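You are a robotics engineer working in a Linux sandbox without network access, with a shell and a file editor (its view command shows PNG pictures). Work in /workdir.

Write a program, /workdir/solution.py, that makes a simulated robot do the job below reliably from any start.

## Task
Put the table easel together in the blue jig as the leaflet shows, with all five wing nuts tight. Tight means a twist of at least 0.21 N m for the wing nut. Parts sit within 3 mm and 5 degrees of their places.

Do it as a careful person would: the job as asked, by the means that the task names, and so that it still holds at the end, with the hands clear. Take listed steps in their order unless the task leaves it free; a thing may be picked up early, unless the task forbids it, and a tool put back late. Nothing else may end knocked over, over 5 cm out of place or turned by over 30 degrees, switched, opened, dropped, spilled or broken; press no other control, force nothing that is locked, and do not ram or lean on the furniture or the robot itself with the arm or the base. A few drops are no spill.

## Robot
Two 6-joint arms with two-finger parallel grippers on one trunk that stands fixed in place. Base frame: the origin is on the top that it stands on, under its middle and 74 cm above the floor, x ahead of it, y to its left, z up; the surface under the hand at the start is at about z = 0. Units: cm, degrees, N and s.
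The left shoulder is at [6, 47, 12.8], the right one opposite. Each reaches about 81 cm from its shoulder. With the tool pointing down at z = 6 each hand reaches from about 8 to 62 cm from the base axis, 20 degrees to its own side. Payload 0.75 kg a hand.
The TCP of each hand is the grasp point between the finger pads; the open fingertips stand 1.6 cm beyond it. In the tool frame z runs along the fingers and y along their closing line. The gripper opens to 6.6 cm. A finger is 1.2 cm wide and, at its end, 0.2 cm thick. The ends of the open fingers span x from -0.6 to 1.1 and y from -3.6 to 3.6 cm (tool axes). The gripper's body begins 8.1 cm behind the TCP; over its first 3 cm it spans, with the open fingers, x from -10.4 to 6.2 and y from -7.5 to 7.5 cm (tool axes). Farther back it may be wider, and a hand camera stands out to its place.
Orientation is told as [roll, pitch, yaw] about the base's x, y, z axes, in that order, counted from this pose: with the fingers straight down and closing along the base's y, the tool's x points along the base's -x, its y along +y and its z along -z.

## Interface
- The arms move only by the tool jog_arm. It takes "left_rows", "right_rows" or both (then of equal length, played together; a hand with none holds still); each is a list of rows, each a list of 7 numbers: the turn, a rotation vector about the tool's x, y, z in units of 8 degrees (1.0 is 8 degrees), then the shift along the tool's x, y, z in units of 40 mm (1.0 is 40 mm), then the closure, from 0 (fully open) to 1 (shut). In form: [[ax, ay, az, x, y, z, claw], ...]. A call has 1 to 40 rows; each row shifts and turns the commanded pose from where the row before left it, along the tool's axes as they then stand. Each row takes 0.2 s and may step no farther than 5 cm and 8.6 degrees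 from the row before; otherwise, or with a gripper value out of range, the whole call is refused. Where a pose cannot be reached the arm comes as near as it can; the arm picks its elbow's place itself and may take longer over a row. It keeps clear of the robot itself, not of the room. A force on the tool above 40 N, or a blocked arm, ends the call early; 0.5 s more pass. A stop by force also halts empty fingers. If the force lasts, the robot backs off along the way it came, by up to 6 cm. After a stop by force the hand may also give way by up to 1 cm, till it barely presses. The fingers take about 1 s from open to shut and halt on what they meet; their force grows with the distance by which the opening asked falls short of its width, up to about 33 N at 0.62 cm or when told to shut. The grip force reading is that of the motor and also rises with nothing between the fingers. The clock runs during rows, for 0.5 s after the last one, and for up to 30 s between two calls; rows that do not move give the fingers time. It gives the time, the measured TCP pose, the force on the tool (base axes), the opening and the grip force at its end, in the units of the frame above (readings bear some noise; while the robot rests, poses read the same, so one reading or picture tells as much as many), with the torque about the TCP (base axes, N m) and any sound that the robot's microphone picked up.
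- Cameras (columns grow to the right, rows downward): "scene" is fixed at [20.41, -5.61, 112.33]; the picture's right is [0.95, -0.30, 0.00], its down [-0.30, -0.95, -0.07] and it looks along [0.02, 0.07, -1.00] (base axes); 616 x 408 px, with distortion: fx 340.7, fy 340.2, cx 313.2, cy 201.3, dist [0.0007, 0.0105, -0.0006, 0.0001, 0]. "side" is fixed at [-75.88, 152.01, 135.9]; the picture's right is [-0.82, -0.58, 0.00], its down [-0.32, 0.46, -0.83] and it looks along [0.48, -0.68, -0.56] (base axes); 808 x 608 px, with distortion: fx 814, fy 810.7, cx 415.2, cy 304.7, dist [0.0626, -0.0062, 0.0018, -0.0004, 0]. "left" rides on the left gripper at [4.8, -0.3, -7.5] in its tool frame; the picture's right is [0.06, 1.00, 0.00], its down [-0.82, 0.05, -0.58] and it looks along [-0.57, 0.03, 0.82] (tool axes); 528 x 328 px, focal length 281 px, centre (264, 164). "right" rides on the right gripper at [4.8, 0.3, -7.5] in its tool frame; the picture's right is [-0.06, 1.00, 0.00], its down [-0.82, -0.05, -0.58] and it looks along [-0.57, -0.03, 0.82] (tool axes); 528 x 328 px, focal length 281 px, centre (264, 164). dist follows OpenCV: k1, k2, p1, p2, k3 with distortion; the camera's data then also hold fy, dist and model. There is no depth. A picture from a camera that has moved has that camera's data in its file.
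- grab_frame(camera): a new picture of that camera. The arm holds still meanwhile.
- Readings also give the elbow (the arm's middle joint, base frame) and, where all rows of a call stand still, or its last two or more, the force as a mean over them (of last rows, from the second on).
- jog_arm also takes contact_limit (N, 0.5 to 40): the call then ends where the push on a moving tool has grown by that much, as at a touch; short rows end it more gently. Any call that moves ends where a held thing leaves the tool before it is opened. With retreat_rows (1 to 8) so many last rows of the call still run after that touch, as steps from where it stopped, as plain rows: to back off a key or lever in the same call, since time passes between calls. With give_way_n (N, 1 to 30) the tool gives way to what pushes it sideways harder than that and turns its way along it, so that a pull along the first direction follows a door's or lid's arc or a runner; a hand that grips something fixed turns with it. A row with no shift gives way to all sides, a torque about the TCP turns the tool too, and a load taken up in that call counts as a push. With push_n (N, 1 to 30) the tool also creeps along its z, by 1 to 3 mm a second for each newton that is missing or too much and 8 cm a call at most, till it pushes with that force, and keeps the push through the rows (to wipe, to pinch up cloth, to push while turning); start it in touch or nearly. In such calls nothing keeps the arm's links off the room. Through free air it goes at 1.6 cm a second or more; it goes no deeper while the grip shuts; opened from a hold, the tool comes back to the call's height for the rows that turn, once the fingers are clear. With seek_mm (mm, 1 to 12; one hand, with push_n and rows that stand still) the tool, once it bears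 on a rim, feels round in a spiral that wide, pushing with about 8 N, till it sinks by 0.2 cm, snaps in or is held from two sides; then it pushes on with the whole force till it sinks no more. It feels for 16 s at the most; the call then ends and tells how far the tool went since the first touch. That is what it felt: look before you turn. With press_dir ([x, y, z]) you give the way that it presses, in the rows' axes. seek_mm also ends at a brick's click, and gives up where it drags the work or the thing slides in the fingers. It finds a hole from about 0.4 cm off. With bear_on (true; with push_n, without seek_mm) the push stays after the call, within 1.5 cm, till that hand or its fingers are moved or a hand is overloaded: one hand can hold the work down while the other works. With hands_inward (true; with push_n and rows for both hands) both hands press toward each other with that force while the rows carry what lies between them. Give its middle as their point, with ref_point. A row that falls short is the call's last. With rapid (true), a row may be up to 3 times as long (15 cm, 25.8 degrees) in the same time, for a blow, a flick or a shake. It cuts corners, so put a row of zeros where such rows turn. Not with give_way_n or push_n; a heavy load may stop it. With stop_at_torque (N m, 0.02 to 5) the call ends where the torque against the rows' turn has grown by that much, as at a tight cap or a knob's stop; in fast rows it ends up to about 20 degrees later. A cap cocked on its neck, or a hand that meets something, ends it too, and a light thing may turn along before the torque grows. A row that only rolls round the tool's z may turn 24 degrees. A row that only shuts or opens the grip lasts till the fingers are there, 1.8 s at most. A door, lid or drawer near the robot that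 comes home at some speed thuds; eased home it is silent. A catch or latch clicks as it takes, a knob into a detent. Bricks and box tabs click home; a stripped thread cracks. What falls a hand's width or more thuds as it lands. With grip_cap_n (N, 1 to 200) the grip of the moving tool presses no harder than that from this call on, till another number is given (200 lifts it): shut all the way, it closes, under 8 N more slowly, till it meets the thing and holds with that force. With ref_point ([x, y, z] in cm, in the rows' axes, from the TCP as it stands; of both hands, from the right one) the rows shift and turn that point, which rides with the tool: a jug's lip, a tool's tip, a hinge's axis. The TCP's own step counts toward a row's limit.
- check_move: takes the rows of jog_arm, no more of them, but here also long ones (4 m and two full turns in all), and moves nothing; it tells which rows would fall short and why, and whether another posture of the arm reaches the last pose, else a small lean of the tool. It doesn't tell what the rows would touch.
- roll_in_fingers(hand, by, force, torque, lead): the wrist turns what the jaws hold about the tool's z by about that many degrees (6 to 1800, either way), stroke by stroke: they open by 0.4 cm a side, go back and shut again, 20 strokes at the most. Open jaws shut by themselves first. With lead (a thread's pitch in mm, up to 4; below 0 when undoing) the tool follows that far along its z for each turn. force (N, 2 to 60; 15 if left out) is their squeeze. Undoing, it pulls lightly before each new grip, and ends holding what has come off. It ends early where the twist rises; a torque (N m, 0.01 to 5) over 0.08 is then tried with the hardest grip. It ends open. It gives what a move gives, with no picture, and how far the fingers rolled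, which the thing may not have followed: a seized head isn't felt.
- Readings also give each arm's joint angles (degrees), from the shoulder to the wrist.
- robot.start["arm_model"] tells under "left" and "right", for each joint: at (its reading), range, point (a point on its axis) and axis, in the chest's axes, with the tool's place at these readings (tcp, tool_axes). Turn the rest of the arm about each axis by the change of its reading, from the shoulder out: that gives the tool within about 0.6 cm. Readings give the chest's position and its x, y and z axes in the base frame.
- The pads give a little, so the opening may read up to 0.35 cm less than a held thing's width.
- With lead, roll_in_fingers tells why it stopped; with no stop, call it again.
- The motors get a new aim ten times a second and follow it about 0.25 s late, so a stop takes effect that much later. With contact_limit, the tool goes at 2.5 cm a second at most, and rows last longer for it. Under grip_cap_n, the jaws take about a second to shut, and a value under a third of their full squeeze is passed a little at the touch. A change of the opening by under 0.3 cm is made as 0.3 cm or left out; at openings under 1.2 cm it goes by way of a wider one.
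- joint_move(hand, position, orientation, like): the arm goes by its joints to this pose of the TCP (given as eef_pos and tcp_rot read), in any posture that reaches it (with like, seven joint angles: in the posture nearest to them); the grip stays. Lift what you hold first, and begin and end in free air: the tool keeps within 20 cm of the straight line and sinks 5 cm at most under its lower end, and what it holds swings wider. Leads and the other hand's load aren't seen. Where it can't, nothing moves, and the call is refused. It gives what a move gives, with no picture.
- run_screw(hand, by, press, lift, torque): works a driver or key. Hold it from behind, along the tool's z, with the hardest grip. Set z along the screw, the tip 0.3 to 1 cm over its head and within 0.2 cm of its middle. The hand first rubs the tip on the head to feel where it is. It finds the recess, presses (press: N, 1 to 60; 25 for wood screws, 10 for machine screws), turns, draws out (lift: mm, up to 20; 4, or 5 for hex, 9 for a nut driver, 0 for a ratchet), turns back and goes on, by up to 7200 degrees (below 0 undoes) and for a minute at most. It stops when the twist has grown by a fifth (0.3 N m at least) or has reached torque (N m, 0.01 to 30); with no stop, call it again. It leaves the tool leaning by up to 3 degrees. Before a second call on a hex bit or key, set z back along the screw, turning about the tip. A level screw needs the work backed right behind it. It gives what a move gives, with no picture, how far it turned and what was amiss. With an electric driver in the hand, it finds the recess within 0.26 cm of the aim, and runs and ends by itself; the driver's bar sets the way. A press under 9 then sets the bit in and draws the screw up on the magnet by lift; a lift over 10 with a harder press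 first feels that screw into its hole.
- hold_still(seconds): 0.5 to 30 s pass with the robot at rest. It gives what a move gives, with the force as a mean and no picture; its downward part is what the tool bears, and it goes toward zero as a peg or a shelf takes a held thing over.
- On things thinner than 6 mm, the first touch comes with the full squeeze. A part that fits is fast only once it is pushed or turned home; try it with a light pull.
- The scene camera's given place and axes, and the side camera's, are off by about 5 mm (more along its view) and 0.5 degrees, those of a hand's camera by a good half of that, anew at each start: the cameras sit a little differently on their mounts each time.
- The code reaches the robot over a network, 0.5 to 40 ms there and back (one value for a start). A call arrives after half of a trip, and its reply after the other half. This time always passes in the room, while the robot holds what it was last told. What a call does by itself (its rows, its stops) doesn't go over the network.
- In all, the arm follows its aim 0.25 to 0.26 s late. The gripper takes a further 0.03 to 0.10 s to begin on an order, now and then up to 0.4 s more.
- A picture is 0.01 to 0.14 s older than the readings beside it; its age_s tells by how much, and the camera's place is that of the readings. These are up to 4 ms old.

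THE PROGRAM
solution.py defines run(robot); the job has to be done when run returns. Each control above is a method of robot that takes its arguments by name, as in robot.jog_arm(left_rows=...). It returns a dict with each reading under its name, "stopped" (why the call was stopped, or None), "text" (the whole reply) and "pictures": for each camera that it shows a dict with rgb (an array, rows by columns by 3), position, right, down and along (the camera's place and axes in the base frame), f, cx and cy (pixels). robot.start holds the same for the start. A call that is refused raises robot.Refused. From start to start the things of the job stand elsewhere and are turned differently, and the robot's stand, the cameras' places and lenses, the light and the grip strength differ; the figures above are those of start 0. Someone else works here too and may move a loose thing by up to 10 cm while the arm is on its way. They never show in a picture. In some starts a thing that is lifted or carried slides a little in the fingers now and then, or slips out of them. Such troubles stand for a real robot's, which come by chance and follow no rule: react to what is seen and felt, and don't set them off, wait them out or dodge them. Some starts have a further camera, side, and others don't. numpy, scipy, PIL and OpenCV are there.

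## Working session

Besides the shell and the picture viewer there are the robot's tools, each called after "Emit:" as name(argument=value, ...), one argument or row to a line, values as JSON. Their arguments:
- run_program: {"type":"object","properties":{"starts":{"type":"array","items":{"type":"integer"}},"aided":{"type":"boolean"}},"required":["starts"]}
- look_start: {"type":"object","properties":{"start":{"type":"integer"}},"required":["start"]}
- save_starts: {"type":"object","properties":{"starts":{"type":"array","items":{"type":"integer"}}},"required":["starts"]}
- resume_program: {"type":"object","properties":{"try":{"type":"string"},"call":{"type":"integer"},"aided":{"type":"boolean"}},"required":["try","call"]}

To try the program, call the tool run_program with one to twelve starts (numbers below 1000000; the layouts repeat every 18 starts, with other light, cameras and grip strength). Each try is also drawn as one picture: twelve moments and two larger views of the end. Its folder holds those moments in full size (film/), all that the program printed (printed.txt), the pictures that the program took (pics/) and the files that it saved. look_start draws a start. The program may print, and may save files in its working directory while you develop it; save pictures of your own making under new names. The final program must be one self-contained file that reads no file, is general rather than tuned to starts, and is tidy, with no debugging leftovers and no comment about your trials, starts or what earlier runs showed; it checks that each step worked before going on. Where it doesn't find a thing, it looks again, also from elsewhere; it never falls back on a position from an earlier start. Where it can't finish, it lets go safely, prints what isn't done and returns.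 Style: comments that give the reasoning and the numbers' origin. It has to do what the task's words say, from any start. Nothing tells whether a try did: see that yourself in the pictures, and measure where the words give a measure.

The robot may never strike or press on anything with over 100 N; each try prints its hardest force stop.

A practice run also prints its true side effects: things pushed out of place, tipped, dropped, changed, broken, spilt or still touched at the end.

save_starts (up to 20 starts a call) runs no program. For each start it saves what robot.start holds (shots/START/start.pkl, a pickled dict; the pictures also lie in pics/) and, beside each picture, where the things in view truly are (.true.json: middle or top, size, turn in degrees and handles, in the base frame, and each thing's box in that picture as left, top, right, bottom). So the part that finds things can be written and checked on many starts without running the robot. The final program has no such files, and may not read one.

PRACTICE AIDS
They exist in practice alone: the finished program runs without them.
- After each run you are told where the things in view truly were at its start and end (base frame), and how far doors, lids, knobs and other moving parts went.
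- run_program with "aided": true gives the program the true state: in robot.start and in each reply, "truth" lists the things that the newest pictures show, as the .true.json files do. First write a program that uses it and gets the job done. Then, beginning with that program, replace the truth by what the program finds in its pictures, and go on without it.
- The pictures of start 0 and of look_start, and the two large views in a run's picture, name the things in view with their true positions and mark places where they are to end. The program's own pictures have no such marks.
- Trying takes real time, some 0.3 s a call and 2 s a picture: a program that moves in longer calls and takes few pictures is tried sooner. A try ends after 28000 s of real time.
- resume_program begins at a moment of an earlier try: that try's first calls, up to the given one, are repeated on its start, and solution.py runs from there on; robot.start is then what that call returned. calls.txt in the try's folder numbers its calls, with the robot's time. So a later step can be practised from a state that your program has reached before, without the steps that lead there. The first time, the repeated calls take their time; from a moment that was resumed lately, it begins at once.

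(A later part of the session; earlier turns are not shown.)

View /workdir/v/scenes0.png

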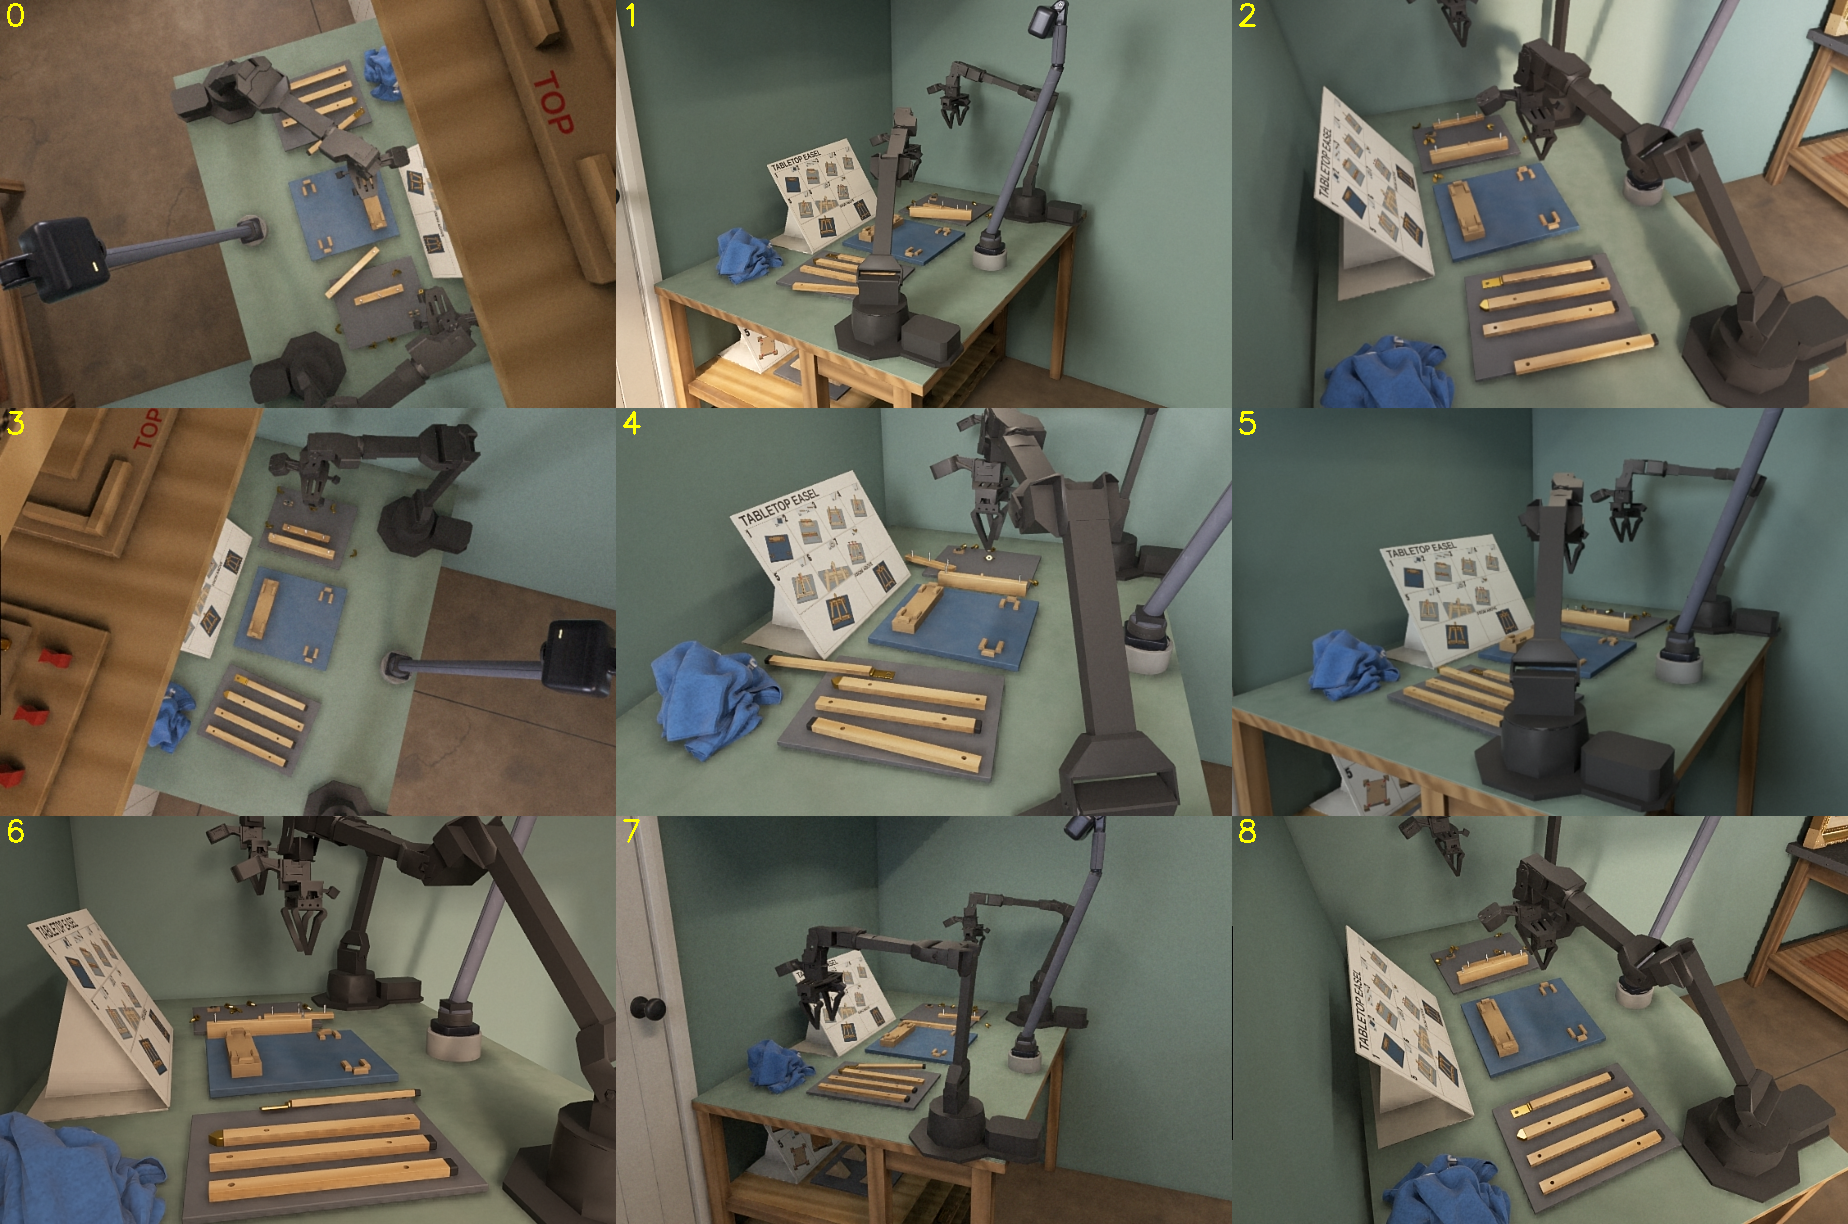

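View /workdir/v/scenes1.png

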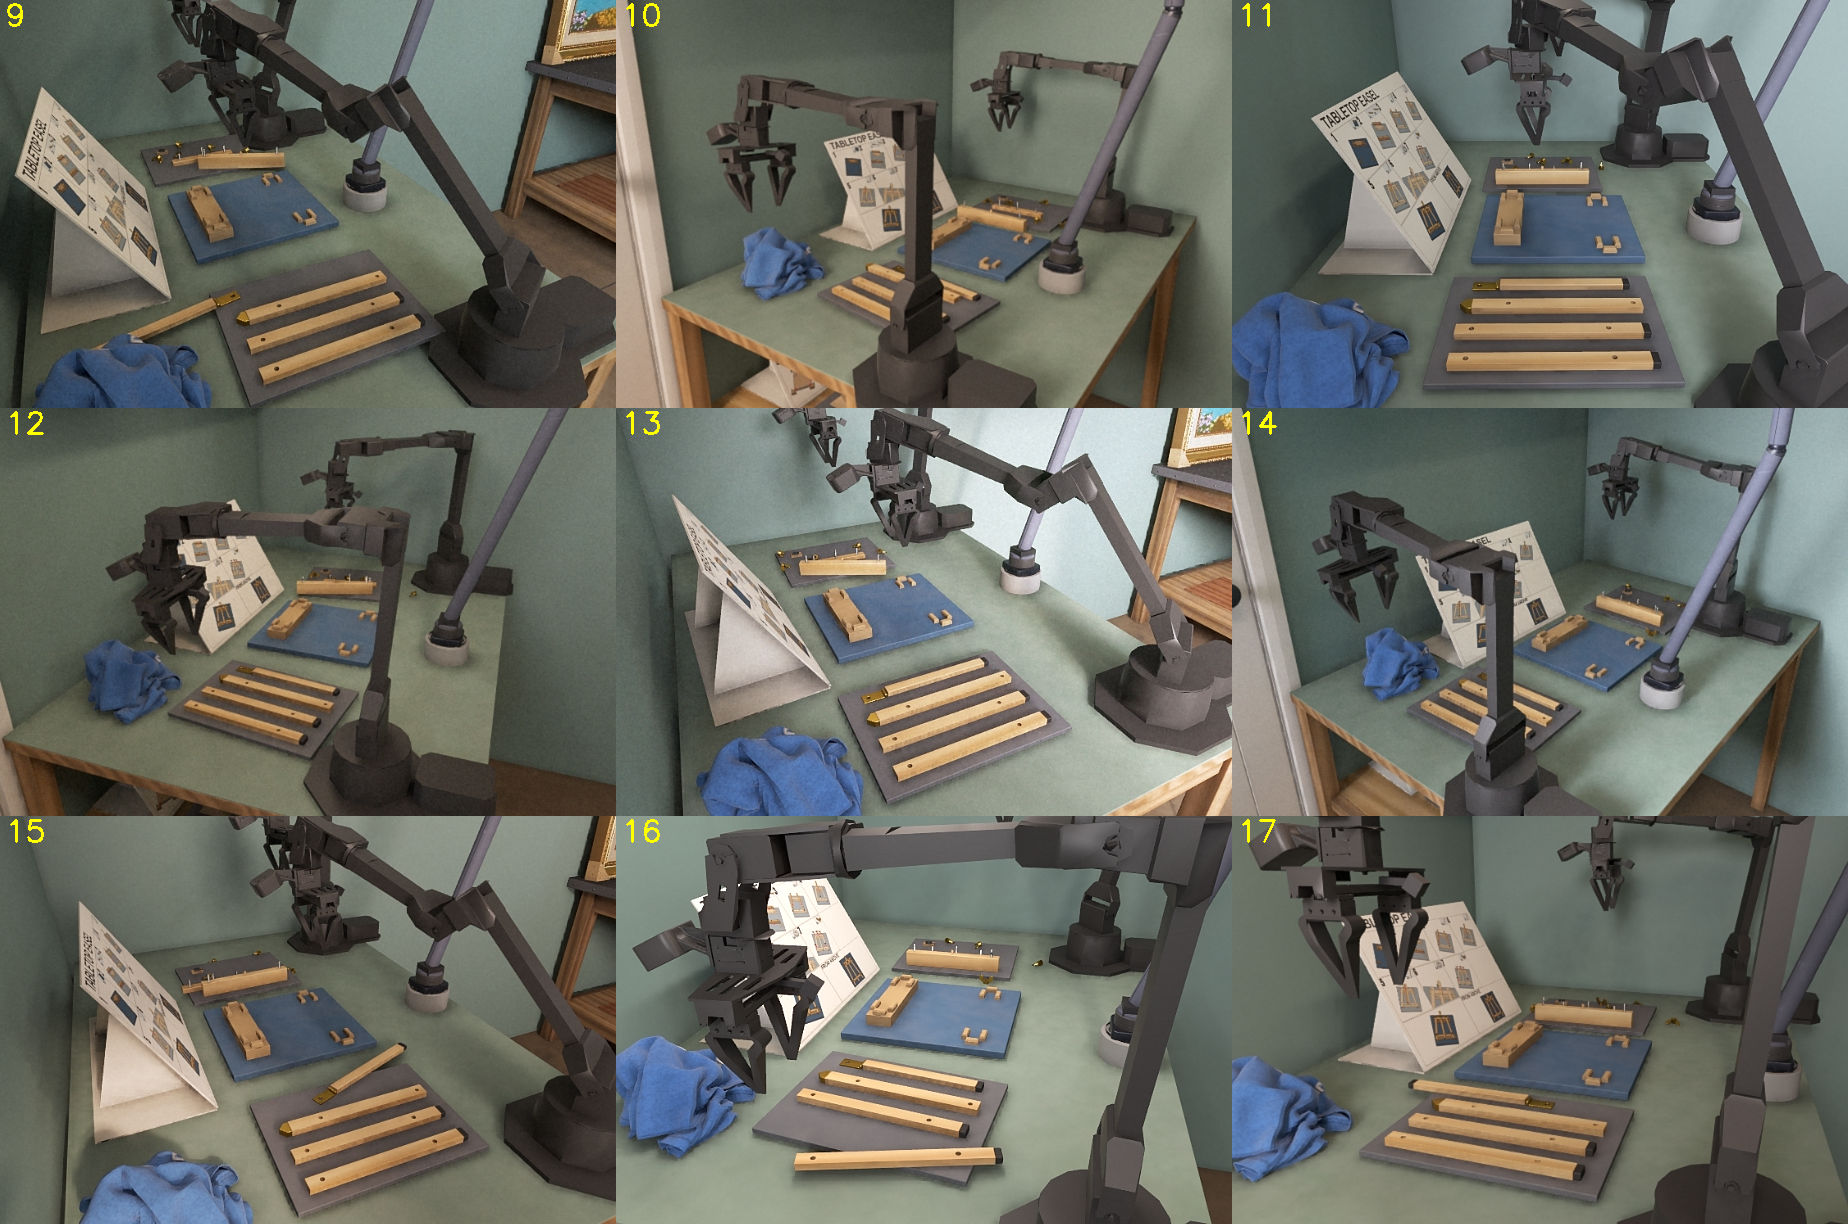

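```bash
cd /workdir; python3 -c "
import json
for i in range(18):
    t=json.load(open(f'shots/{i}/pics/000_scene.true.json'))['things']
    print('---',i)
    for x in t:
        print('  ',x['name'],x['centre'],x.get('size'),x.get('yaw'),x.get('tilt'),x.get('foot_top_z'), x.get('pivot',''), x.get('axis',''))
"
```

```text
--- 0
   picture ledge [27.0, -21.9, 3.7] [22.0, 2.0, 5.3] -154.0 11 [0.0, 7.3]  
   head rail [33.0, -31.3, 3.0] [16.0, 2.2, 3.7] 0.0 0 [1.1, 4.8]  
   easel leg [32.0, 42.7, 1.7] [2.0, 26.1, 1.1] -88.0 0 [1.1, 2.2]  
   easel leg [32.3, 37.1, 1.7] [2.0, 26.1, 1.1] -88.0 0 [1.1, 2.2]  
   easel mast [32.6, 31.5, 1.7] [2.2, 26.3, 1.1] -88.0 0 [1.1, 2.2]  
   hinged prop [44.9, 27.3, 1.5] [2.0, 4.1, 0.8] -68.0 0 [1.1, 1.9]  
   thick washer [42.0, -40.1, 2.1] [1.8, 1.8, 0.3] -90.0 0 [1.9, 2.2]  
   wing nut [17.5, -38.3, 0.5] [3.2, 1.4, 1.8] -100.0 115 [-0.5, 1.5]  
   wing nut [26.6, -46.2, 0.9] [3.2, 1.4, 1.8] -134.0 74 [-0.7, 2.5]  
   wing nut [40.6, -26.4, 1.6] [3.2, 1.4, 1.8] 7.0 115 [0.6, 2.6]  
   wing nut [32.8, -46.0, 1.0] [3.2, 1.4, 1.8] 153.0 64 [-0.6, 2.5]  
   wing nut [46.3, -34.8, 1.6] [3.2, 1.4, 1.8] 20.0 123 [0.3, 2.9]  
   easel jig [30.5, -1.6, 2.4] [27.0, 30.0, 4.7] -90.0 0 [0.0, 4.7]  
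   rail board [33.0, -34.1, 1.0] [23.0, 28.0, 1.9] -90.0 0 [0.0, 1.9]  
   prop leg [33.6, 22.8, 1.6] None None None None [43.0, 26.6, 1.7] [-0.38, 0.93, 0.0]
   easel leaflet [61.5, -10.7, 13.3] [42.0, 19.3, 26.5] -91.0 0 [0.0, 26.5]  
--- 1
   picture ledge [29.9, -24.0, 3.8] [22.0, 2.0, 5.3] 20.0 0 [1.1, 6.4]  
   head rail [33.0, -31.3, 3.0] [16.0, 2.2, 3.7] 0.0 0 [1.1, 4.8]  
   easel leg [25.1, 37.2, 1.7] [2.0, 26.1, 1.1] -68.0 0 [1.1, 2.2]  
   easel leg [29.9, 31.2, 1.7] [2.0, 26.1, 1.1] -83.0 0 [1.1, 2.2]  
   easel mast [30.7, 25.7, 1.7] [2.2, 26.3, 1.1] -83.0 0 [1.1, 2.2]  
   hinged prop [41.2, 21.4, 1.5] [2.0, 4.1, 0.8] -83.0 0 [1.1, 1.9]  
   thick washer [42.0, -40.1, 2.1] [1.8, 1.8, 0.3] -90.0 0 [1.9, 2.2]  
   wing nut [16.4, -35.5, 0.5] [3.2, 1.4, 1.8] 141.0 115 [-0.5, 1.5]  
   wing nut [46.2, -32.6, 1.6] [3.2, 1.4, 1.8] -51.0 115 [0.6, 2.6]  
   wing nut [25.7, -43.0, 1.6] [3.2, 1.4, 1.8] -43.0 115 [0.6, 2.6]  
   wing nut [45.0, -46.4, 0.9] [3.2, 1.4, 1.8] 94.0 88 [-0.5, 2.2]  
   wing nut [44.2, -25.7, 1.6] [3.2, 1.4, 1.8] -22.0 115 [0.6, 2.6]  
   easel jig [30.5, -1.6, 2.4] [27.0, 30.0, 4.7] -90.0 0 [0.0, 4.7]  
   prop leg [29.2, 19.8, 1.6] None None None None [39.3, 21.1, 1.7] [-0.13, 0.99, 0.0]
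   rail board [33.0, -34.1, 1.0] [23.0, 28.0, 1.9] -90.0 0 [0.0, 1.9]  
   easel leaflet [60.0, 1.3, 13.3] [42.0, 19.3, 26.5] -86.0 0 [0.0, 26.5]  
--- 2
   picture ledge [38.0, -31.1, 3.8] [22.0, 2.0, 5.3] 0.0 0 [1.1, 6.4]  
   head rail [37.6, -49.5, 3.0] [16.0, 2.2, 3.7] 2.0 0 [1.1, 4.8]  
   easel leg [32.1, 37.2, 1.7] [2.0, 26.1, 1.1] -98.0 0 [1.1, 2.2]  
   easel leg [35.5, 28.3, 1.7] [2.0, 26.1, 1.1] -98.0 0 [1.1, 2.2]  
   easel mast [34.9, 22.7, 1.7] [2.2, 26.3, 1.1] -98.0 0 [1.1, 2.2]  
   hinged prop [43.9, 15.9, 1.5] [2.0, 4.1, 0.8] -98.0 0 [1.1, 1.9]  
   thick washer [47.0, -45.1, 2.1] [1.8, 1.8, 0.3] -90.0 0 [1.9, 2.2]  
   wing nut [20.2, -34.1, 0.5] [3.2, 1.4, 1.8] -169.0 115 [-0.5, 1.5]  
   wing nut [50.4, -52.1, 0.9] [3.2, 1.4, 1.8] -148.0 0 [0.0, 1.8]  
   wing nut [48.1, -41.4, 1.6] [3.2, 1.4, 1.8] -179.0 115 [0.6, 2.6]  
   wing nut [29.0, -43.0, 1.6] [3.2, 1.4, 1.8] -114.0 115 [0.6, 2.6]  
   wing nut [48.7, -24.3, 0.5] [3.2, 1.4, 1.8] 32.0 115 [-0.5, 1.5]  
   easel jig [35.5, -6.6, 2.4] [27.0, 30.0, 4.7] -90.0 0 [0.0, 4.7]  
   prop leg [31.9, 17.4, 1.6] None None None None [42.0, 16.1, 1.7] [0.13, 0.99, 0.0]
   rail board [38.0, -39.1, 1.0] [23.0, 28.0, 1.9] -90.0 0 [0.0, 1.9]  
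   leg board [35.2, 25.5, 0.6] [23.0, 31.0, 1.1] -98.0 0 [0.0, 1.1]  
--- 3
   picture ledge [38.7, -29.8, 3.8] [22.0, 2.0, 5.3] -1.0 0 [1.1, 6.4]  
   head rail [38.5, -35.0, 3.0] [16.0, 2.2, 3.7] -1.0 0 [1.1, 4.8]  
   easel leg [37.2, 34.3, 1.7] [2.0, 26.1, 1.1] -98.0 0 [1.1, 2.2]  
   easel leg [36.4, 28.7, 1.7] [2.0, 26.1, 1.1] -98.0 0 [1.1, 2.2]  
   easel mast [35.8, 23.2, 1.7] [2.2, 26.3, 1.1] -98.0 0 [1.1, 2.2]  
   hinged prop [44.8, 16.3, 1.5] [2.0, 4.1, 0.8] -98.0 0 [1.1, 1.9]  
   thick washer [47.3, -44.0, 2.1] [1.8, 1.8, 0.3] -91.0 0 [1.9, 2.2]  
   wing nut [21.6, -32.7, 0.5] [3.2, 1.4, 1.8] 76.0 115 [-0.5, 1.5]  
   wing nut [51.4, -47.8, 1.6] [3.2, 1.4, 1.8] -36.0 115 [0.6, 2.6]  
   wing nut [32.2, -46.1, 1.6] [3.2, 1.4, 1.8] -74.0 115 [0.6, 2.6]  
   wing nut [38.9, -44.5, 1.6] [3.2, 1.4, 1.8] -19.0 115 [0.6, 2.6]  
   wing nut [51.4, -34.6, 1.6] [3.2, 1.4, 1.8] -20.0 115 [0.6, 2.6]  
   rail board [38.5, -37.8, 1.0] [23.0, 28.0, 1.9] -91.0 0 [0.0, 1.9]  
   leg board [36.1, 25.9, 0.6] [23.0, 31.0, 1.1] -98.0 0 [0.0, 1.1]  
   easel jig [35.5, -6.6, 2.4] [27.0, 30.0, 4.7] -90.0 0 [0.0, 4.7]  
   blue team shirt [65.4, 32.0, 3.1] None None None None  
--- 4
   picture ledge [35.3, -20.1, 2.7] [22.0, 2.0, 5.3] 1.0 0 [0.0, 5.3]  
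   head rail [51.9, -28.6, 3.0] [16.0, 2.2, 3.7] -16.0 0 [1.1, 4.8]  
   easel leg [34.5, 36.8, 1.7] [2.0, 26.1, 1.1] 91.0 0 [1.1, 2.2]  
   easel leg [35.9, 31.0, 1.7] [2.0, 26.1, 1.1] -83.0 0 [1.1, 2.2]  
   easel mast [36.7, 25.4, 1.7] [2.2, 26.3, 1.1] -83.0 0 [1.1, 2.2]  
   hinged prop [42.6, 21.7, 1.5] [2.0, 4.1, 0.8] 98.0 0 [1.1, 1.9]  
   thick washer [47.0, -40.1, 2.1] [1.8, 1.8, 0.3] -90.0 0 [1.9, 2.2]  
   wing nut [23.2, -27.1, 0.9] [3.2, 1.4, 1.8] 55.0 75 [-0.6, 2.3]  
   wing nut [37.4, -37.5, 1.6] [3.2, 1.4, 1.8] 10.0 115 [0.6, 2.6]  
   wing nut [38.1, -44.1, 1.6] [3.2, 1.4, 1.8] 52.0 115 [0.6, 2.6]  
   wing nut [43.3, -45.3, 1.4] [3.2, 1.4, 1.8] 67.0 139 [-0.3, 3.1]  
   wing nut [46.8, -44.2, 1.6] [3.2, 1.4, 1.8] 106.0 115 [0.6, 2.6]  
   easel jig [35.5, -1.6, 2.4] [27.0, 30.0, 4.7] -90.0 0 [0.0, 4.7]  
   rail board [38.0, -34.1, 1.0] [23.0, 28.0, 1.9] -90.0 0 [0.0, 1.9]  
   leg board [36.3, 28.2, 0.6] [23.0, 31.0, 1.1] -83.0 0 [0.0, 1.1]  
   easel leaflet [64.6, -0.9, 13.3] [42.0, 19.3, 26.5] -91.0 0 [0.0, 26.5]  
--- 5
   picture ledge [32.6, -26.2, 3.8] [22.0, 2.0, 5.3] -4.0 0 [1.1, 6.4]  
   head rail [42.1, -32.7, 3.0] [16.0, 2.2, 3.7] -175.0 0 [1.1, 4.8]  
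   easel leg [29.4, 40.1, 1.7] [2.0, 26.1, 1.1] -97.0 0 [1.1, 2.2]  
   easel leg [28.8, 34.6, 1.7] [2.0, 26.1, 1.1] -97.0 0 [1.1, 2.2]  
   easel mast [32.8, 28.2, 1.7] [2.2, 26.3, 1.1] -101.0 0 [1.1, 2.2]  
   hinged prop [37.4, 22.3, 1.5] [2.0, 4.1, 0.8] -97.0 0 [1.1, 1.9]  
   thick washer [40.6, -40.8, 2.1] [1.8, 1.8, 0.3] -94.0 0 [1.9, 2.2]  
   wing nut [13.4, -36.3, 0.5] [3.2, 1.4, 1.8] -159.0 115 [-0.5, 1.5]  
   wing nut [35.5, -42.9, 1.6] [3.2, 1.4, 1.8] 62.0 115 [0.6, 2.6]  
   wing nut [25.7, -39.1, 1.6] [3.2, 1.4, 1.8] -174.0 115 [0.6, 2.6]  
   wing nut [44.8, -43.9, 1.6] [3.2, 1.4, 1.8] -50.0 115 [0.6, 2.6]  
   wing nut [24.0, -43.9, 1.6] [3.2, 1.4, 1.8] -118.0 115 [0.6, 2.6]  
   easel jig [30.5, -1.6, 2.4] [27.0, 30.0, 4.7] -90.0 0 [0.0, 4.7]  
   rail board [32.1, -34.2, 1.0] [23.0, 28.0, 1.9] -94.0 0 [0.0, 1.9]  
   prop leg [25.3, 23.7, 1.6] None None None None [35.4, 22.5, 1.7] [0.12, 0.99, 0.0]
   easel leaflet [58.2, 1.9, 13.3] [42.0, 19.3, 26.5] -92.0 0 [0.0, 26.5]  
--- 6
   picture ledge [34.0, -20.2, 2.7] [22.0, 2.0, 5.3] -3.0 0 [0.0, 5.3]  
   head rail [24.1, -28.1, 3.0] [16.0, 2.2, 3.7] 174.0 0 [1.1, 4.8]  
   easel leg [33.3, 39.4, 1.7] [2.0, 26.1, 1.1] -92.0 0 [1.1, 2.2]  
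   easel leg [33.0, 33.8, 1.7] [2.0, 26.1, 1.1] -92.0 0 [1.1, 2.2]  
   easel mast [32.9, 28.2, 1.7] [2.2, 26.3, 1.1] -92.0 0 [1.1, 2.2]  
   hinged prop [36.8, 20.0, 1.7] [2.0, 4.1, 0.8] -84.0 20 [0.9, 2.5]  
   thick washer [43.0, -40.2, 2.1] [1.8, 1.8, 0.3] -89.0 0 [1.9, 2.2]  
   wing nut [20.5, -36.9, 1.6] [3.2, 1.4, 1.8] -55.0 122 [0.3, 2.8]  
   wing nut [37.9, -37.2, 1.6] [3.2, 1.4, 1.8] -159.0 115 [0.6, 2.6]  
   wing nut [33.6, -43.5, 1.6] [3.2, 1.4, 1.8] -55.0 115 [0.6, 2.6]  
   wing nut [47.3, -31.8, 1.6] [3.2, 1.4, 1.8] 45.0 123 [0.3, 2.9]  
   wing nut [39.2, -42.0, 1.6] [3.2, 1.4, 1.8] -47.0 115 [0.6, 2.6]  
   easel jig [30.5, -1.6, 2.4] [27.0, 30.0, 4.7] -90.0 0 [0.0, 4.7]  
   prop leg [24.7, 18.8, 1.3] None None None None [34.8, 19.7, 1.8] [-0.1, 0.93, 0.34]
   rail board [33.9, -34.3, 1.0] [23.0, 28.0, 1.9] -89.0 0 [0.0, 1.9]  
   easel leaflet [61.3, -6.5, 13.3] [42.0, 19.3, 26.5] -89.0 0 [0.0, 26.5]  
--- 7
   picture ledge [38.6, -21.8, 1.5] [22.0, 2.0, 5.3] 180.0 78 [0.0, 3.0]  
   head rail [32.4, -35.5, 3.0] [16.0, 2.2, 3.7] -175.0 0 [1.1, 4.8]  
   easel leg [35.7, 36.2, 1.7] [2.0, 26.1, 1.1] -88.0 0 [1.1, 2.2]  
   easel leg [35.9, 30.6, 1.7] [2.0, 26.1, 1.1] -88.0 0 [1.1, 2.2]  
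   easel mast [36.2, 25.0, 1.7] [2.2, 26.3, 1.1] -88.0 0 [1.1, 2.2]  
   hinged prop [47.5, 21.2, 1.5] [2.0, 4.1, 0.8] -70.0 0 [1.1, 1.9]  
   thick washer [48.1, -45.0, 2.1] [1.8, 1.8, 0.3] -92.0 0 [1.9, 2.2]  
   wing nut [20.2, -32.5, 0.5] [3.2, 1.4, 1.8] -93.0 115 [-0.5, 1.5]  
   wing nut [29.0, -44.2, 1.6] [3.2, 1.4, 1.8] -154.0 115 [0.6, 2.6]  
   wing nut [30.2, -48.9, 1.6] [3.2, 1.4, 1.8] 157.0 115 [0.6, 2.6]  
   wing nut [43.7, -47.9, 1.6] [3.2, 1.4, 1.8] 165.0 115 [0.6, 2.6]  
   wing nut [39.1, -47.1, 1.6] [3.2, 1.4, 1.8] 117.0 115 [0.6, 2.6]  
   rail board [39.3, -38.7, 1.0] [23.0, 28.0, 1.9] -92.0 0 [0.0, 1.9]  
   leg board [36.1, 27.8, 0.6] [23.0, 31.0, 1.1] -88.0 0 [0.0, 1.1]  
   blue team shirt [65.4, 32.0, 3.1] None None None None  
   prop leg [36.0, 17.1, 1.6] None None None None [45.6, 20.5, 1.7] [-0.34, 0.94, 0.0]
--- 8
   picture ledge [32.5, -25.8, 3.8] [22.0, 2.0, 5.3] 5.0 0 [1.1, 6.4]  
   head rail [32.9, -31.0, 3.0] [16.0, 2.2, 3.7] 5.0 0 [1.1, 4.8]  
   easel leg [31.9, 39.9, 1.7] [2.0, 26.1, 1.1] -89.0 0 [1.1, 2.2]  
   easel leg [32.1, 34.3, 1.7] [2.0, 26.1, 1.1] -89.0 0 [1.1, 2.2]  
   easel mast [32.3, 28.7, 1.7] [2.2, 26.3, 1.1] -89.0 0 [1.1, 2.2]  
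   hinged prop [42.3, 23.3, 1.5] [2.0, 4.1, 0.8] -89.0 0 [1.1, 1.9]  
   thick washer [42.6, -39.0, 2.1] [1.8, 1.8, 0.3] -85.0 0 [1.9, 2.2]  
   wing nut [18.5, -34.9, 0.9] [3.2, 1.4, 1.8] 50.0 75 [-0.7, 2.4]  
   wing nut [24.5, -45.3, 1.6] [3.2, 1.4, 1.8] 23.0 118 [0.5, 2.7]  
   wing nut [40.7, -42.7, 1.6] [3.2, 1.4, 1.8] -158.0 115 [0.6, 2.6]  
   wing nut [46.5, -37.6, 1.6] [3.2, 1.4, 1.8] -110.0 115 [0.6, 2.6]  
   wing nut [28.1, -35.7, 1.6] [3.2, 1.4, 1.8] -34.0 115 [0.6, 2.6]  
   easel jig [30.5, -1.6, 2.4] [27.0, 30.0, 4.7] -90.0 0 [0.0, 4.7]  
   rail board [33.2, -33.8, 1.0] [23.0, 28.0, 1.9] -85.0 0 [0.0, 1.9]  
   prop leg [30.2, 23.1, 1.6] None None None None [40.3, 23.3, 1.7] [-0.02, 1.0, 0.0]
   easel leaflet [60.9, -1.1, 13.3] [42.0, 19.3, 26.5] -91.0 0 [0.0, 26.5]  
--- 9
   picture ledge [20.0, -27.7, 3.8] [22.0, 2.0, 5.3] 157.0 0 [1.1, 6.4]  
   head rail [28.0, -36.3, 3.0] [16.0, 2.2, 3.7] 0.0 0 [1.1, 4.8]  
   easel leg [26.1, 36.7, 1.7] [2.0, 26.1, 1.1] -92.0 0 [1.1, 2.2]  
   easel leg [25.9, 31.1, 1.7] [2.0, 26.1, 1.1] -92.0 0 [1.1, 2.2]  
   easel mast [25.8, 25.5, 1.7] [2.2, 26.3, 1.1] -92.0 0 [1.1, 2.2]  
   hinged prop [38.6, 19.2, 1.5] [2.0, 4.1, 0.8] 98.0 1 [1.1, 1.9]  
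   thick washer [37.0, -45.1, 2.1] [1.8, 1.8, 0.3] -90.0 0 [1.9, 2.2]  
   wing nut [16.2, -35.8, 1.6] [3.2, 1.4, 1.8] 94.0 115 [0.6, 2.6]  
   wing nut [33.5, -41.7, 1.6] [3.2, 1.4, 1.8] 63.0 115 [0.6, 2.6]  
   wing nut [31.6, -48.1, 1.6] [3.2, 1.4, 1.8] -110.0 115 [0.6, 2.6]  
   wing nut [24.0, -42.2, 1.6] [3.2, 1.4, 1.8] -119.0 115 [0.6, 2.6]  
   wing nut [39.0, -40.7, 1.6] [3.2, 1.4, 1.8] 126.0 115 [0.6, 2.6]  
   easel jig [25.5, -6.6, 2.4] [27.0, 30.0, 4.7] -90.0 0 [0.0, 4.7]  
   easel leaflet [55.1, -7.4, 13.3] [42.0, 19.3, 26.5] -93.0 0 [0.0, 26.5]  
   rail board [28.0, -39.1, 1.0] [23.0, 28.0, 1.9] -90.0 0 [0.0, 1.9]  
   leg board [25.8, 28.3, 0.6] [23.0, 31.0, 1.1] -92.0 0 [0.0, 1.1]  
--- 10
   picture ledge [31.4, -25.9, 2.7] [22.0, 2.0, 5.3] -3.0 0 [0.0, 5.3]  
   head rail [28.0, -36.3, 3.0] [16.0, 2.2, 3.7] 0.0 0 [1.1, 4.8]  
   easel leg [24.7, 33.9, 1.7] [2.0, 26.1, 1.1] -98.0 0 [1.1, 2.2]  
   easel leg [24.0, 28.4, 1.7] [2.0, 26.1, 1.1] -98.0 0 [1.1, 2.2]  
   easel mast [27.0, 20.6, 1.7] [2.2, 26.3, 1.1] -95.0 0 [1.1, 2.2]  
   hinged prop [32.4, 15.9, 1.5] [2.0, 4.1, 0.8] -98.0 0 [1.1, 1.9]  
   thick washer [37.0, -45.1, 2.1] [1.8, 1.8, 0.3] -90.0 0 [1.9, 2.2]  
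   wing nut [12.8, -34.5, 0.9] [3.2, 1.4, 1.8] 74.0 0 [0.0, 1.8]  
   wing nut [24.4, -48.7, 1.6] [3.2, 1.4, 1.8] 167.0 115 [0.6, 2.6]  
   wing nut [39.7, -39.7, 1.6] [3.2, 1.4, 1.8] -151.0 115 [0.6, 2.6]  
   wing nut [33.2, -41.7, 1.6] [3.2, 1.4, 1.8] 166.0 115 [0.6, 2.6]  
   wing nut [19.3, -31.8, 1.6] [3.2, 1.4, 1.8] -107.0 115 [0.6, 2.6]  
   rail board [28.0, -39.1, 1.0] [23.0, 28.0, 1.9] -90.0 0 [0.0, 1.9]  
   blue team shirt [55.4, 32.0, 3.1] None None None None  
   leg board [23.7, 25.6, 0.6] [23.0, 31.0, 1.1] -98.0 0 [0.0, 1.1]  
   easel leaflet [56.2, -12.2, 13.3] [42.0, 19.3, 26.5] -90.0 0 [0.0, 26.5]  
--- 11
   picture ledge [33.1, -23.4, 3.8] [22.0, 2.0, 5.3] 1.0 0 [1.1, 6.4]  
   head rail [36.3, -27.0, 3.0] [16.0, 2.2, 3.7] 1.0 0 [1.1, 4.8]  
   easel leg [31.9, 37.0, 1.7] [2.0, 26.1, 1.1] -90.0 0 [1.1, 2.2]  
   easel leg [31.9, 31.4, 1.7] [2.0, 26.1, 1.1] -90.0 0 [1.1, 2.2]  
   easel mast [32.1, 25.8, 1.7] [2.2, 26.3, 1.1] -90.0 0 [1.1, 2.2]  
   hinged prop [42.0, 20.2, 1.5] [2.0, 4.1, 0.8] -90.0 0 [1.1, 1.9]  
   thick washer [42.3, -37.2, 2.1] [1.8, 1.8, 0.3] -89.0 0 [1.9, 2.2]  
   wing nut [17.5, -35.7, 0.9] [3.2, 1.4, 1.8] 86.0 0 [0.0, 1.8]  
   wing nut [26.5, -37.6, 1.6] [3.2, 1.4, 1.8] 159.0 115 [0.6, 2.6]  
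   wing nut [33.2, -37.1, 1.6] [3.2, 1.4, 1.8] 129.0 115 [0.6, 2.6]  
   wing nut [36.3, -41.9, 1.6] [3.2, 1.4, 1.8] 68.0 119 [0.5, 2.7]  
   wing nut [40.2, -31.5, 1.6] [3.2, 1.4, 1.8] 85.0 115 [0.6, 2.6]  
   easel jig [30.5, -1.6, 2.4] [27.0, 30.0, 4.7] -90.0 0 [0.0, 4.7]  
   prop leg [29.8, 20.2, 1.6] None None None None [40.0, 20.2, 1.7] [0.0, 1.0, 0.0]
   easel leaflet [60.5, -6.1, 13.3] [42.0, 19.3, 26.5] -91.0 0 [0.0, 26.5]  
   rail board [33.2, -31.4, 1.0] [23.0, 28.0, 1.9] -89.0 0 [0.0, 1.9]  
--- 12
   picture ledge [35.3, -25.2, 3.8] [22.0, 2.0, 5.3] 19.0 0 [1.1, 6.4]  
   head rail [32.7, -32.2, 3.0] [16.0, 2.2, 3.7] 8.0 0 [1.1, 4.8]  
   easel leg [32.0, 41.0, 1.7] [2.0, 26.1, 1.1] -96.0 0 [1.1, 2.2]  
   easel leg [31.4, 35.5, 1.7] [2.0, 26.1, 1.1] -96.0 0 [1.1, 2.2]  
   easel mast [30.9, 29.9, 1.7] [2.2, 26.3, 1.1] -96.0 0 [1.1, 2.2]  
   hinged prop [40.2, 23.3, 1.5] [2.0, 4.1, 0.8] -96.0 0 [1.1, 1.9]  
   thick washer [42.8, -39.7, 2.1] [1.8, 1.8, 0.3] -82.0 0 [1.9, 2.2]  
   wing nut [13.7, -33.5, 0.5] [3.2, 1.4, 1.8] 89.0 115 [-0.5, 1.5]  
   wing nut [29.4, -37.1, 1.6] [3.2, 1.4, 1.8] 144.0 115 [0.6, 2.6]  
   wing nut [34.7, -36.7, 1.6] [3.2, 1.4, 1.8] -39.0 115 [0.6, 2.6]  
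   wing nut [39.7, -35.6, 1.6] [3.2, 1.4, 1.8] -27.0 115 [0.6, 2.6]  
   wing nut [45.2, -35.7, 1.6] [3.2, 1.4, 1.8] -146.0 115 [0.6, 2.6]  
   rail board [33.1, -35.0, 1.0] [23.0, 28.0, 1.9] -82.0 0 [0.0, 1.9]  
   leg board [31.2, 32.7, 0.6] [23.0, 31.0, 1.1] -96.0 0 [0.0, 1.1]  
   blue team shirt [60.4, 37.0, 3.1] None None None None  
   prop leg [28.1, 24.6, 1.6] None None None None [38.2, 23.5, 1.7] [0.1, 0.99, 0.0]
--- 13
   picture ledge [37.9, -24.5, 3.8] [22.0, 2.0, 5.3] 154.0 0 [1.1, 6.4]  
   head rail [37.4, -32.5, 3.0] [16.0, 2.2, 3.7] 0.0 0 [1.1, 4.8]  
   easel leg [38.4, 41.7, 1.7] [2.0, 26.1, 1.1] -91.0 0 [1.1, 2.2]  
   easel leg [38.3, 36.1, 1.7] [2.0, 26.1, 1.1] -91.0 0 [1.1, 2.2]  
   easel mast [38.4, 30.5, 1.7] [2.2, 26.3, 1.1] -91.0 0 [1.1, 2.2]  
   hinged prop [48.2, 24.8, 1.5] [2.0, 4.1, 0.8] -91.0 0 [1.1, 1.9]  
   thick washer [46.4, -41.4, 2.1] [1.8, 1.8, 0.3] -90.0 0 [1.9, 2.2]  
   wing nut [24.2, -33.0, 1.6] [3.2, 1.4, 1.8] -46.0 119 [0.4, 2.8]  
   wing nut [29.1, -39.3, 1.6] [3.2, 1.4, 1.8] 108.0 115 [0.6, 2.6]  
   wing nut [49.9, -43.7, 1.6] [3.2, 1.4, 1.8] -114.0 115 [0.6, 2.6]  
   wing nut [50.9, -34.3, 1.6] [3.2, 1.4, 1.8] -137.0 115 [0.6, 2.6]  
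   wing nut [42.4, -37.2, 1.6] [3.2, 1.4, 1.8] 15.0 115 [0.6, 2.6]  
   easel jig [35.5, -1.6, 2.4] [27.0, 30.0, 4.7] -90.0 0 [0.0, 4.7]  
   rail board [37.4, -35.3, 1.0] [23.0, 28.0, 1.9] -90.0 0 [0.0, 1.9]  
   prop leg [36.0, 24.9, 1.6] None None None None [46.2, 24.8, 1.7] [0.02, 1.0, 0.0]
   easel leaflet [64.7, -2.6, 13.3] [42.0, 19.3, 26.5] -86.0 0 [0.0, 26.5]  
--- 14
   picture ledge [28.0, -31.1, 3.8] [22.0, 2.0, 5.3] 0.0 0 [1.1, 6.4]  
   head rail [28.0, -36.3, 3.0] [16.0, 2.2, 3.7] 0.0 0 [1.1, 4.8]  
   easel leg [25.1, 37.4, 1.7] [2.0, 26.1, 1.1] -88.0 0 [1.1, 2.2]  
   easel leg [25.4, 31.8, 1.7] [2.0, 26.1, 1.1] -88.0 0 [1.1, 2.2]  
   easel mast [25.7, 26.3, 1.7] [2.2, 26.3, 1.1] -88.0 0 [1.1, 2.2]  
   hinged prop [35.8, 21.1, 1.5] [2.0, 4.1, 0.8] -88.0 0 [1.1, 1.9]  
   thick washer [37.0, -45.1, 2.1] [1.8, 1.8, 0.3] -90.0 0 [1.9, 2.2]  
   wing nut [10.1, -31.9, 0.5] [3.2, 1.4, 1.8] -41.0 115 [-0.5, 1.5]  
   wing nut [18.5, -46.9, 1.6] [3.2, 1.4, 1.8] 44.0 115 [0.6, 2.6]  
   wing nut [39.3, -49.7, 1.6] [3.2, 1.4, 1.8] -69.0 118 [0.5, 2.7]  
   wing nut [24.1, -48.3, 1.6] [3.2, 1.4, 1.8] -128.0 115 [0.6, 2.6]  
   wing nut [17.4, -25.8, 0.9] [3.2, 1.4, 1.8] 5.0 0 [0.0, 1.8]  
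   rail board [28.0, -39.1, 1.0] [23.0, 28.0, 1.9] -90.0 0 [0.0, 1.9]  
   blue team shirt [55.4, 32.1, 3.1] None None None None  
   leg board [25.5, 29.0, 0.6] [23.0, 31.0, 1.1] -88.0 0 [0.0, 1.1]  
   prop leg [23.7, 20.6, 1.6] None None None None [33.8, 21.0, 1.7] [-0.04, 1.0, 0.0]
--- 15
   picture ledge [37.7, -23.9, 3.8] [22.0, 2.0, 5.3] 2.0 0 [1.1, 6.4]  
   head rail [45.0, -27.3, 3.0] [16.0, 2.2, 3.7] 0.0 0 [1.1, 4.8]  
   easel leg [34.8, 39.7, 1.7] [2.0, 26.1, 1.1] -91.0 0 [1.1, 2.2]  
   easel leg [34.7, 34.1, 1.7] [2.0, 26.1, 1.1] -91.0 0 [1.1, 2.2]  
   easel mast [34.6, 28.5, 1.7] [2.2, 26.3, 1.1] -91.0 0 [1.1, 2.2]  
   hinged prop [37.5, 23.0, 1.5] [2.0, 4.1, 0.8] -70.0 0 [1.1, 1.9]  
   thick washer [47.3, -37.5, 2.1] [1.8, 1.8, 0.3] -88.0 0 [1.9, 2.2]  
   wing nut [23.4, -28.7, 1.0] [3.2, 1.4, 1.8] 102.0 62 [-0.1, 2.2]  
   wing nut [45.5, -32.7, 1.6] [3.2, 1.4, 1.8] 33.0 115 [0.6, 2.6]  
   wing nut [29.5, -28.5, 1.6] [3.2, 1.4, 1.8] 133.0 115 [0.6, 2.6]  
   wing nut [28.5, -43.2, 1.6] [3.2, 1.4, 1.8] 28.0 120 [0.4, 2.8]  
   wing nut [41.5, -44.1, 0.8] [3.2, 1.4, 1.8] 114.0 81 [-0.6, 2.3]  
   easel jig [35.5, -1.6, 2.4] [27.0, 30.0, 4.7] -90.0 0 [0.0, 4.7]  
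   prop leg [26.1, 18.9, 1.6] None None None None [35.6, 22.3, 1.7] [-0.34, 0.94, 0.0]
   rail board [38.0, -31.9, 1.0] [23.0, 28.0, 1.9] -88.0 0 [0.0, 1.9]  
   leg board [34.7, 31.3, 0.6] [23.0, 31.0, 1.1] -91.0 0 [0.0, 1.1]  
--- 16
   picture ledge [38.0, -31.3, 3.8] [22.0, 2.0, 5.3] 1.0 0 [1.1, 6.4]  
   head rail [38.1, -36.5, 3.0] [16.0, 2.2, 3.7] 1.0 0 [1.1, 4.8]  
   easel leg [29.8, 37.1, 1.7] [2.0, 26.1, 1.1] -73.0 0 [1.1, 2.2]  
   easel leg [35.4, 28.3, 1.7] [2.0, 26.1, 1.1] -96.0 0 [1.1, 2.2]  
   easel mast [35.0, 22.7, 1.7] [2.2, 26.3, 1.1] -96.0 0 [1.1, 2.2]  
   hinged prop [44.3, 16.2, 1.5] [2.0, 4.1, 0.8] -96.0 0 [1.1, 1.9]  
   thick washer [47.3, -45.1, 2.1] [1.8, 1.8, 0.3] -89.0 0 [1.9, 2.2]  
   wing nut [18.5, -40.6, 0.5] [3.2, 1.4, 1.8] 55.0 115 [-0.5, 1.5]  
   wing nut [34.7, -47.3, 1.6] [3.2, 1.4, 1.8] 105.0 115 [0.6, 2.6]  
   wing nut [29.1, -26.3, 0.9] [3.2, 1.4, 1.8] -9.0 0 [0.0, 1.8]  
   wing nut [42.8, -48.7, 1.6] [3.2, 1.4, 1.8] -37.0 115 [0.6, 2.6]  
   wing nut [49.1, -35.1, 1.6] [3.2, 1.4, 1.8] -26.0 115 [0.6, 2.6]  
   leg board [35.2, 25.5, 0.6] [23.0, 31.0, 1.1] -96.0 0 [0.0, 1.1]  
   blue team shirt [65.4, 32.1, 3.1] None None None None  
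   prop leg [32.2, 17.4, 1.6] None None None None [42.3, 16.4, 1.7] [0.1, 1.0, 0.0]
   rail board [38.2, -39.3, 1.0] [23.0, 28.0, 1.9] -89.0 0 [0.0, 1.9]  
--- 17
   picture ledge [37.1, -24.2, 3.8] [22.0, 2.0, 5.3] 0.0 0 [1.1, 6.4]  
   head rail [37.1, -29.4, 3.0] [16.0, 2.2, 3.7] 0.0 0 [1.1, 4.8]  
   easel leg [34.5, 36.0, 1.7] [2.0, 26.1, 1.1] -91.0 0 [1.1, 2.2]  
   easel leg [34.4, 30.4, 1.7] [2.0, 26.1, 1.1] -91.0 0 [1.1, 2.2]  
   easel mast [34.5, 24.8, 1.7] [2.2, 26.3, 1.1] -91.0 0 [1.1, 2.2]  
   hinged prop [32.4, 19.2, 1.5] [2.0, 4.1, 0.8] 89.0 0 [1.1, 1.9]  
   thick washer [46.2, -38.2, 2.1] [1.8, 1.8, 0.3] -90.0 0 [1.9, 2.2]  
   wing nut [18.1, -32.8, 0.5] [3.2, 1.4, 1.8] 175.0 115 [-0.5, 1.5]  
   wing nut [28.3, -45.3, 0.5] [3.2, 1.4, 1.8] 17.0 115 [-0.5, 1.5]  
   wing nut [33.2, -35.1, 2.0] [3.2, 1.4, 1.8] -50.0 0 [1.1, 2.9]  
   wing nut [36.6, -40.7, 2.0] [3.2, 1.4, 1.8] -30.0 0 [1.1, 2.9]  
   wing nut [50.6, -30.5, 1.6] [3.2, 1.4, 1.8] -126.0 115 [0.6, 2.6]  
   rail board [37.1, -32.2, 1.0] [23.0, 28.0, 1.9] -90.0 0 [0.0, 1.9]  
   leg board [34.5, 27.6, 0.6] [23.0, 31.0, 1.1] -91.0 0 [0.0, 1.1]  
   blue team shirt [65.4, 37.0, 3.1] None None None None  
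   prop leg [44.6, 19.1, 1.6] None None None None [34.4, 19.2, 1.7] [-0.01, -1.0, 0.0]
```

```bash
mkdir -p /workdir/dev && cd /workdir && cat > dev/base0.py <<'EOF'
import numpy as np, cv2, time, os, pickle
from scipy.spatial.transform import Rotation as Rot
R0 = np.diag([-1., 1., -1.])
def rpy2R(a): return Rot.from_euler('xyz', a, degrees=True).as_matrix() @ R0
def R2rpy(R): return Rot.from_matrix(R @ R0).as_euler('xyz', degrees=True)
class Arm:
    def __init__(s, robot, side):
        s.robot, s.side, s.last = robot, side, robot.start
        s.cp, s.cR = s.pose()
        s.claw = 0.
    def pose(s, r=None):
        r = r or s.last
        return np.array(r[s.side+'_eef_pos'], float), rpy2R(r[s.side+'_tcp_rot'])
    def rows(s, p, R, step=3.0, turn=8.0):
        p = np.array(p, float)
        rv = Rot.from_matrix(s.cR.T @ R).as_rotvec()
        n = int(max(1, np.ceil(np.linalg.norm(p-s.cp)/step), np.ceil(np.degrees(np.linalg.norm(rv))/turn)))
        rows = []; Rc = s.cR.copy(); dR = Rot.from_rotvec(rv/n).as_matrix()
        for i in range(n):
            d = Rc.T @ ((p-s.cp)/n)
            rows.append([*(np.degrees(rv/n)/8), *(d/4), s.claw]); Rc = Rc @ dR
        s.cp, s.cR = p, R
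        return [[float(v) for v in r] for r in rows]
    def go(s, p, R=None, step=3.0, turn=8.0, **kw):
        R = s.cR if R is None else R
        rows = s.rows(p, R, step, turn)
        for i in range(0, len(rows), 40):
            s.last = s.robot.jog_arm(**{s.side+'_rows': rows[i:i+40]}, **kw)
        mp, mR = s.pose()
        print(s.side, 'cmd', np.round(s.cp,2), np.round(R2rpy(s.cR),1), 'got', mp, np.round(R2rpy(mR),1), 'F', s.last[s.side+'_force'], s.last['stopped'], 't', s.last['clock'])
        return s.last
EOF
cat dev/base0.py > solution.py; cat >> solution.py <<'EOF'
def run(robot):
    print(os.getcwd(), os.listdir('.'), [m for m in dir(robot) if not m.startswith('_')])
    L = Arm(robot, 'left'); Rr = Arm(robot, 'right')
    lf = [t for t in robot.start['truth'] if t['name']=='easel leaflet'][0]
    c = np.array(lf['centre'])
    up = np.array([19.3, 0, 26.5]); up /= np.linalg.norm(up)
    n = np.array([-up[2], 0, up[0]])
    r = L.go([30, 5, 25], rpy2R([0,-15,0]))
    print(r['text']); print(r.keys(), r['pictures'].keys())
    R = rpy2R([0,-25,0])
    r = robot.grab_frame(camera='left'); print(r['text']); print(r.keys(), r['pictures'].keys())
    for arm, ys in ((L, (15, 5, -3)), (Rr, (-5, -15))):
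        for y in ys:
            for v in (9, 0, -8):
                tgt = c + up*v + np.array([0, y, 0])
                cam = tgt + n*16
                p = cam - R @ np.array([4.8, 0, -7.5])
                arm.go(p, R)
                robot.grab_frame(camera=arm.side)
        arm.go([30, 25 if arm is L else -30, 25], rpy2R([0,0,0]))
EOF
```

```text
(no output)
```

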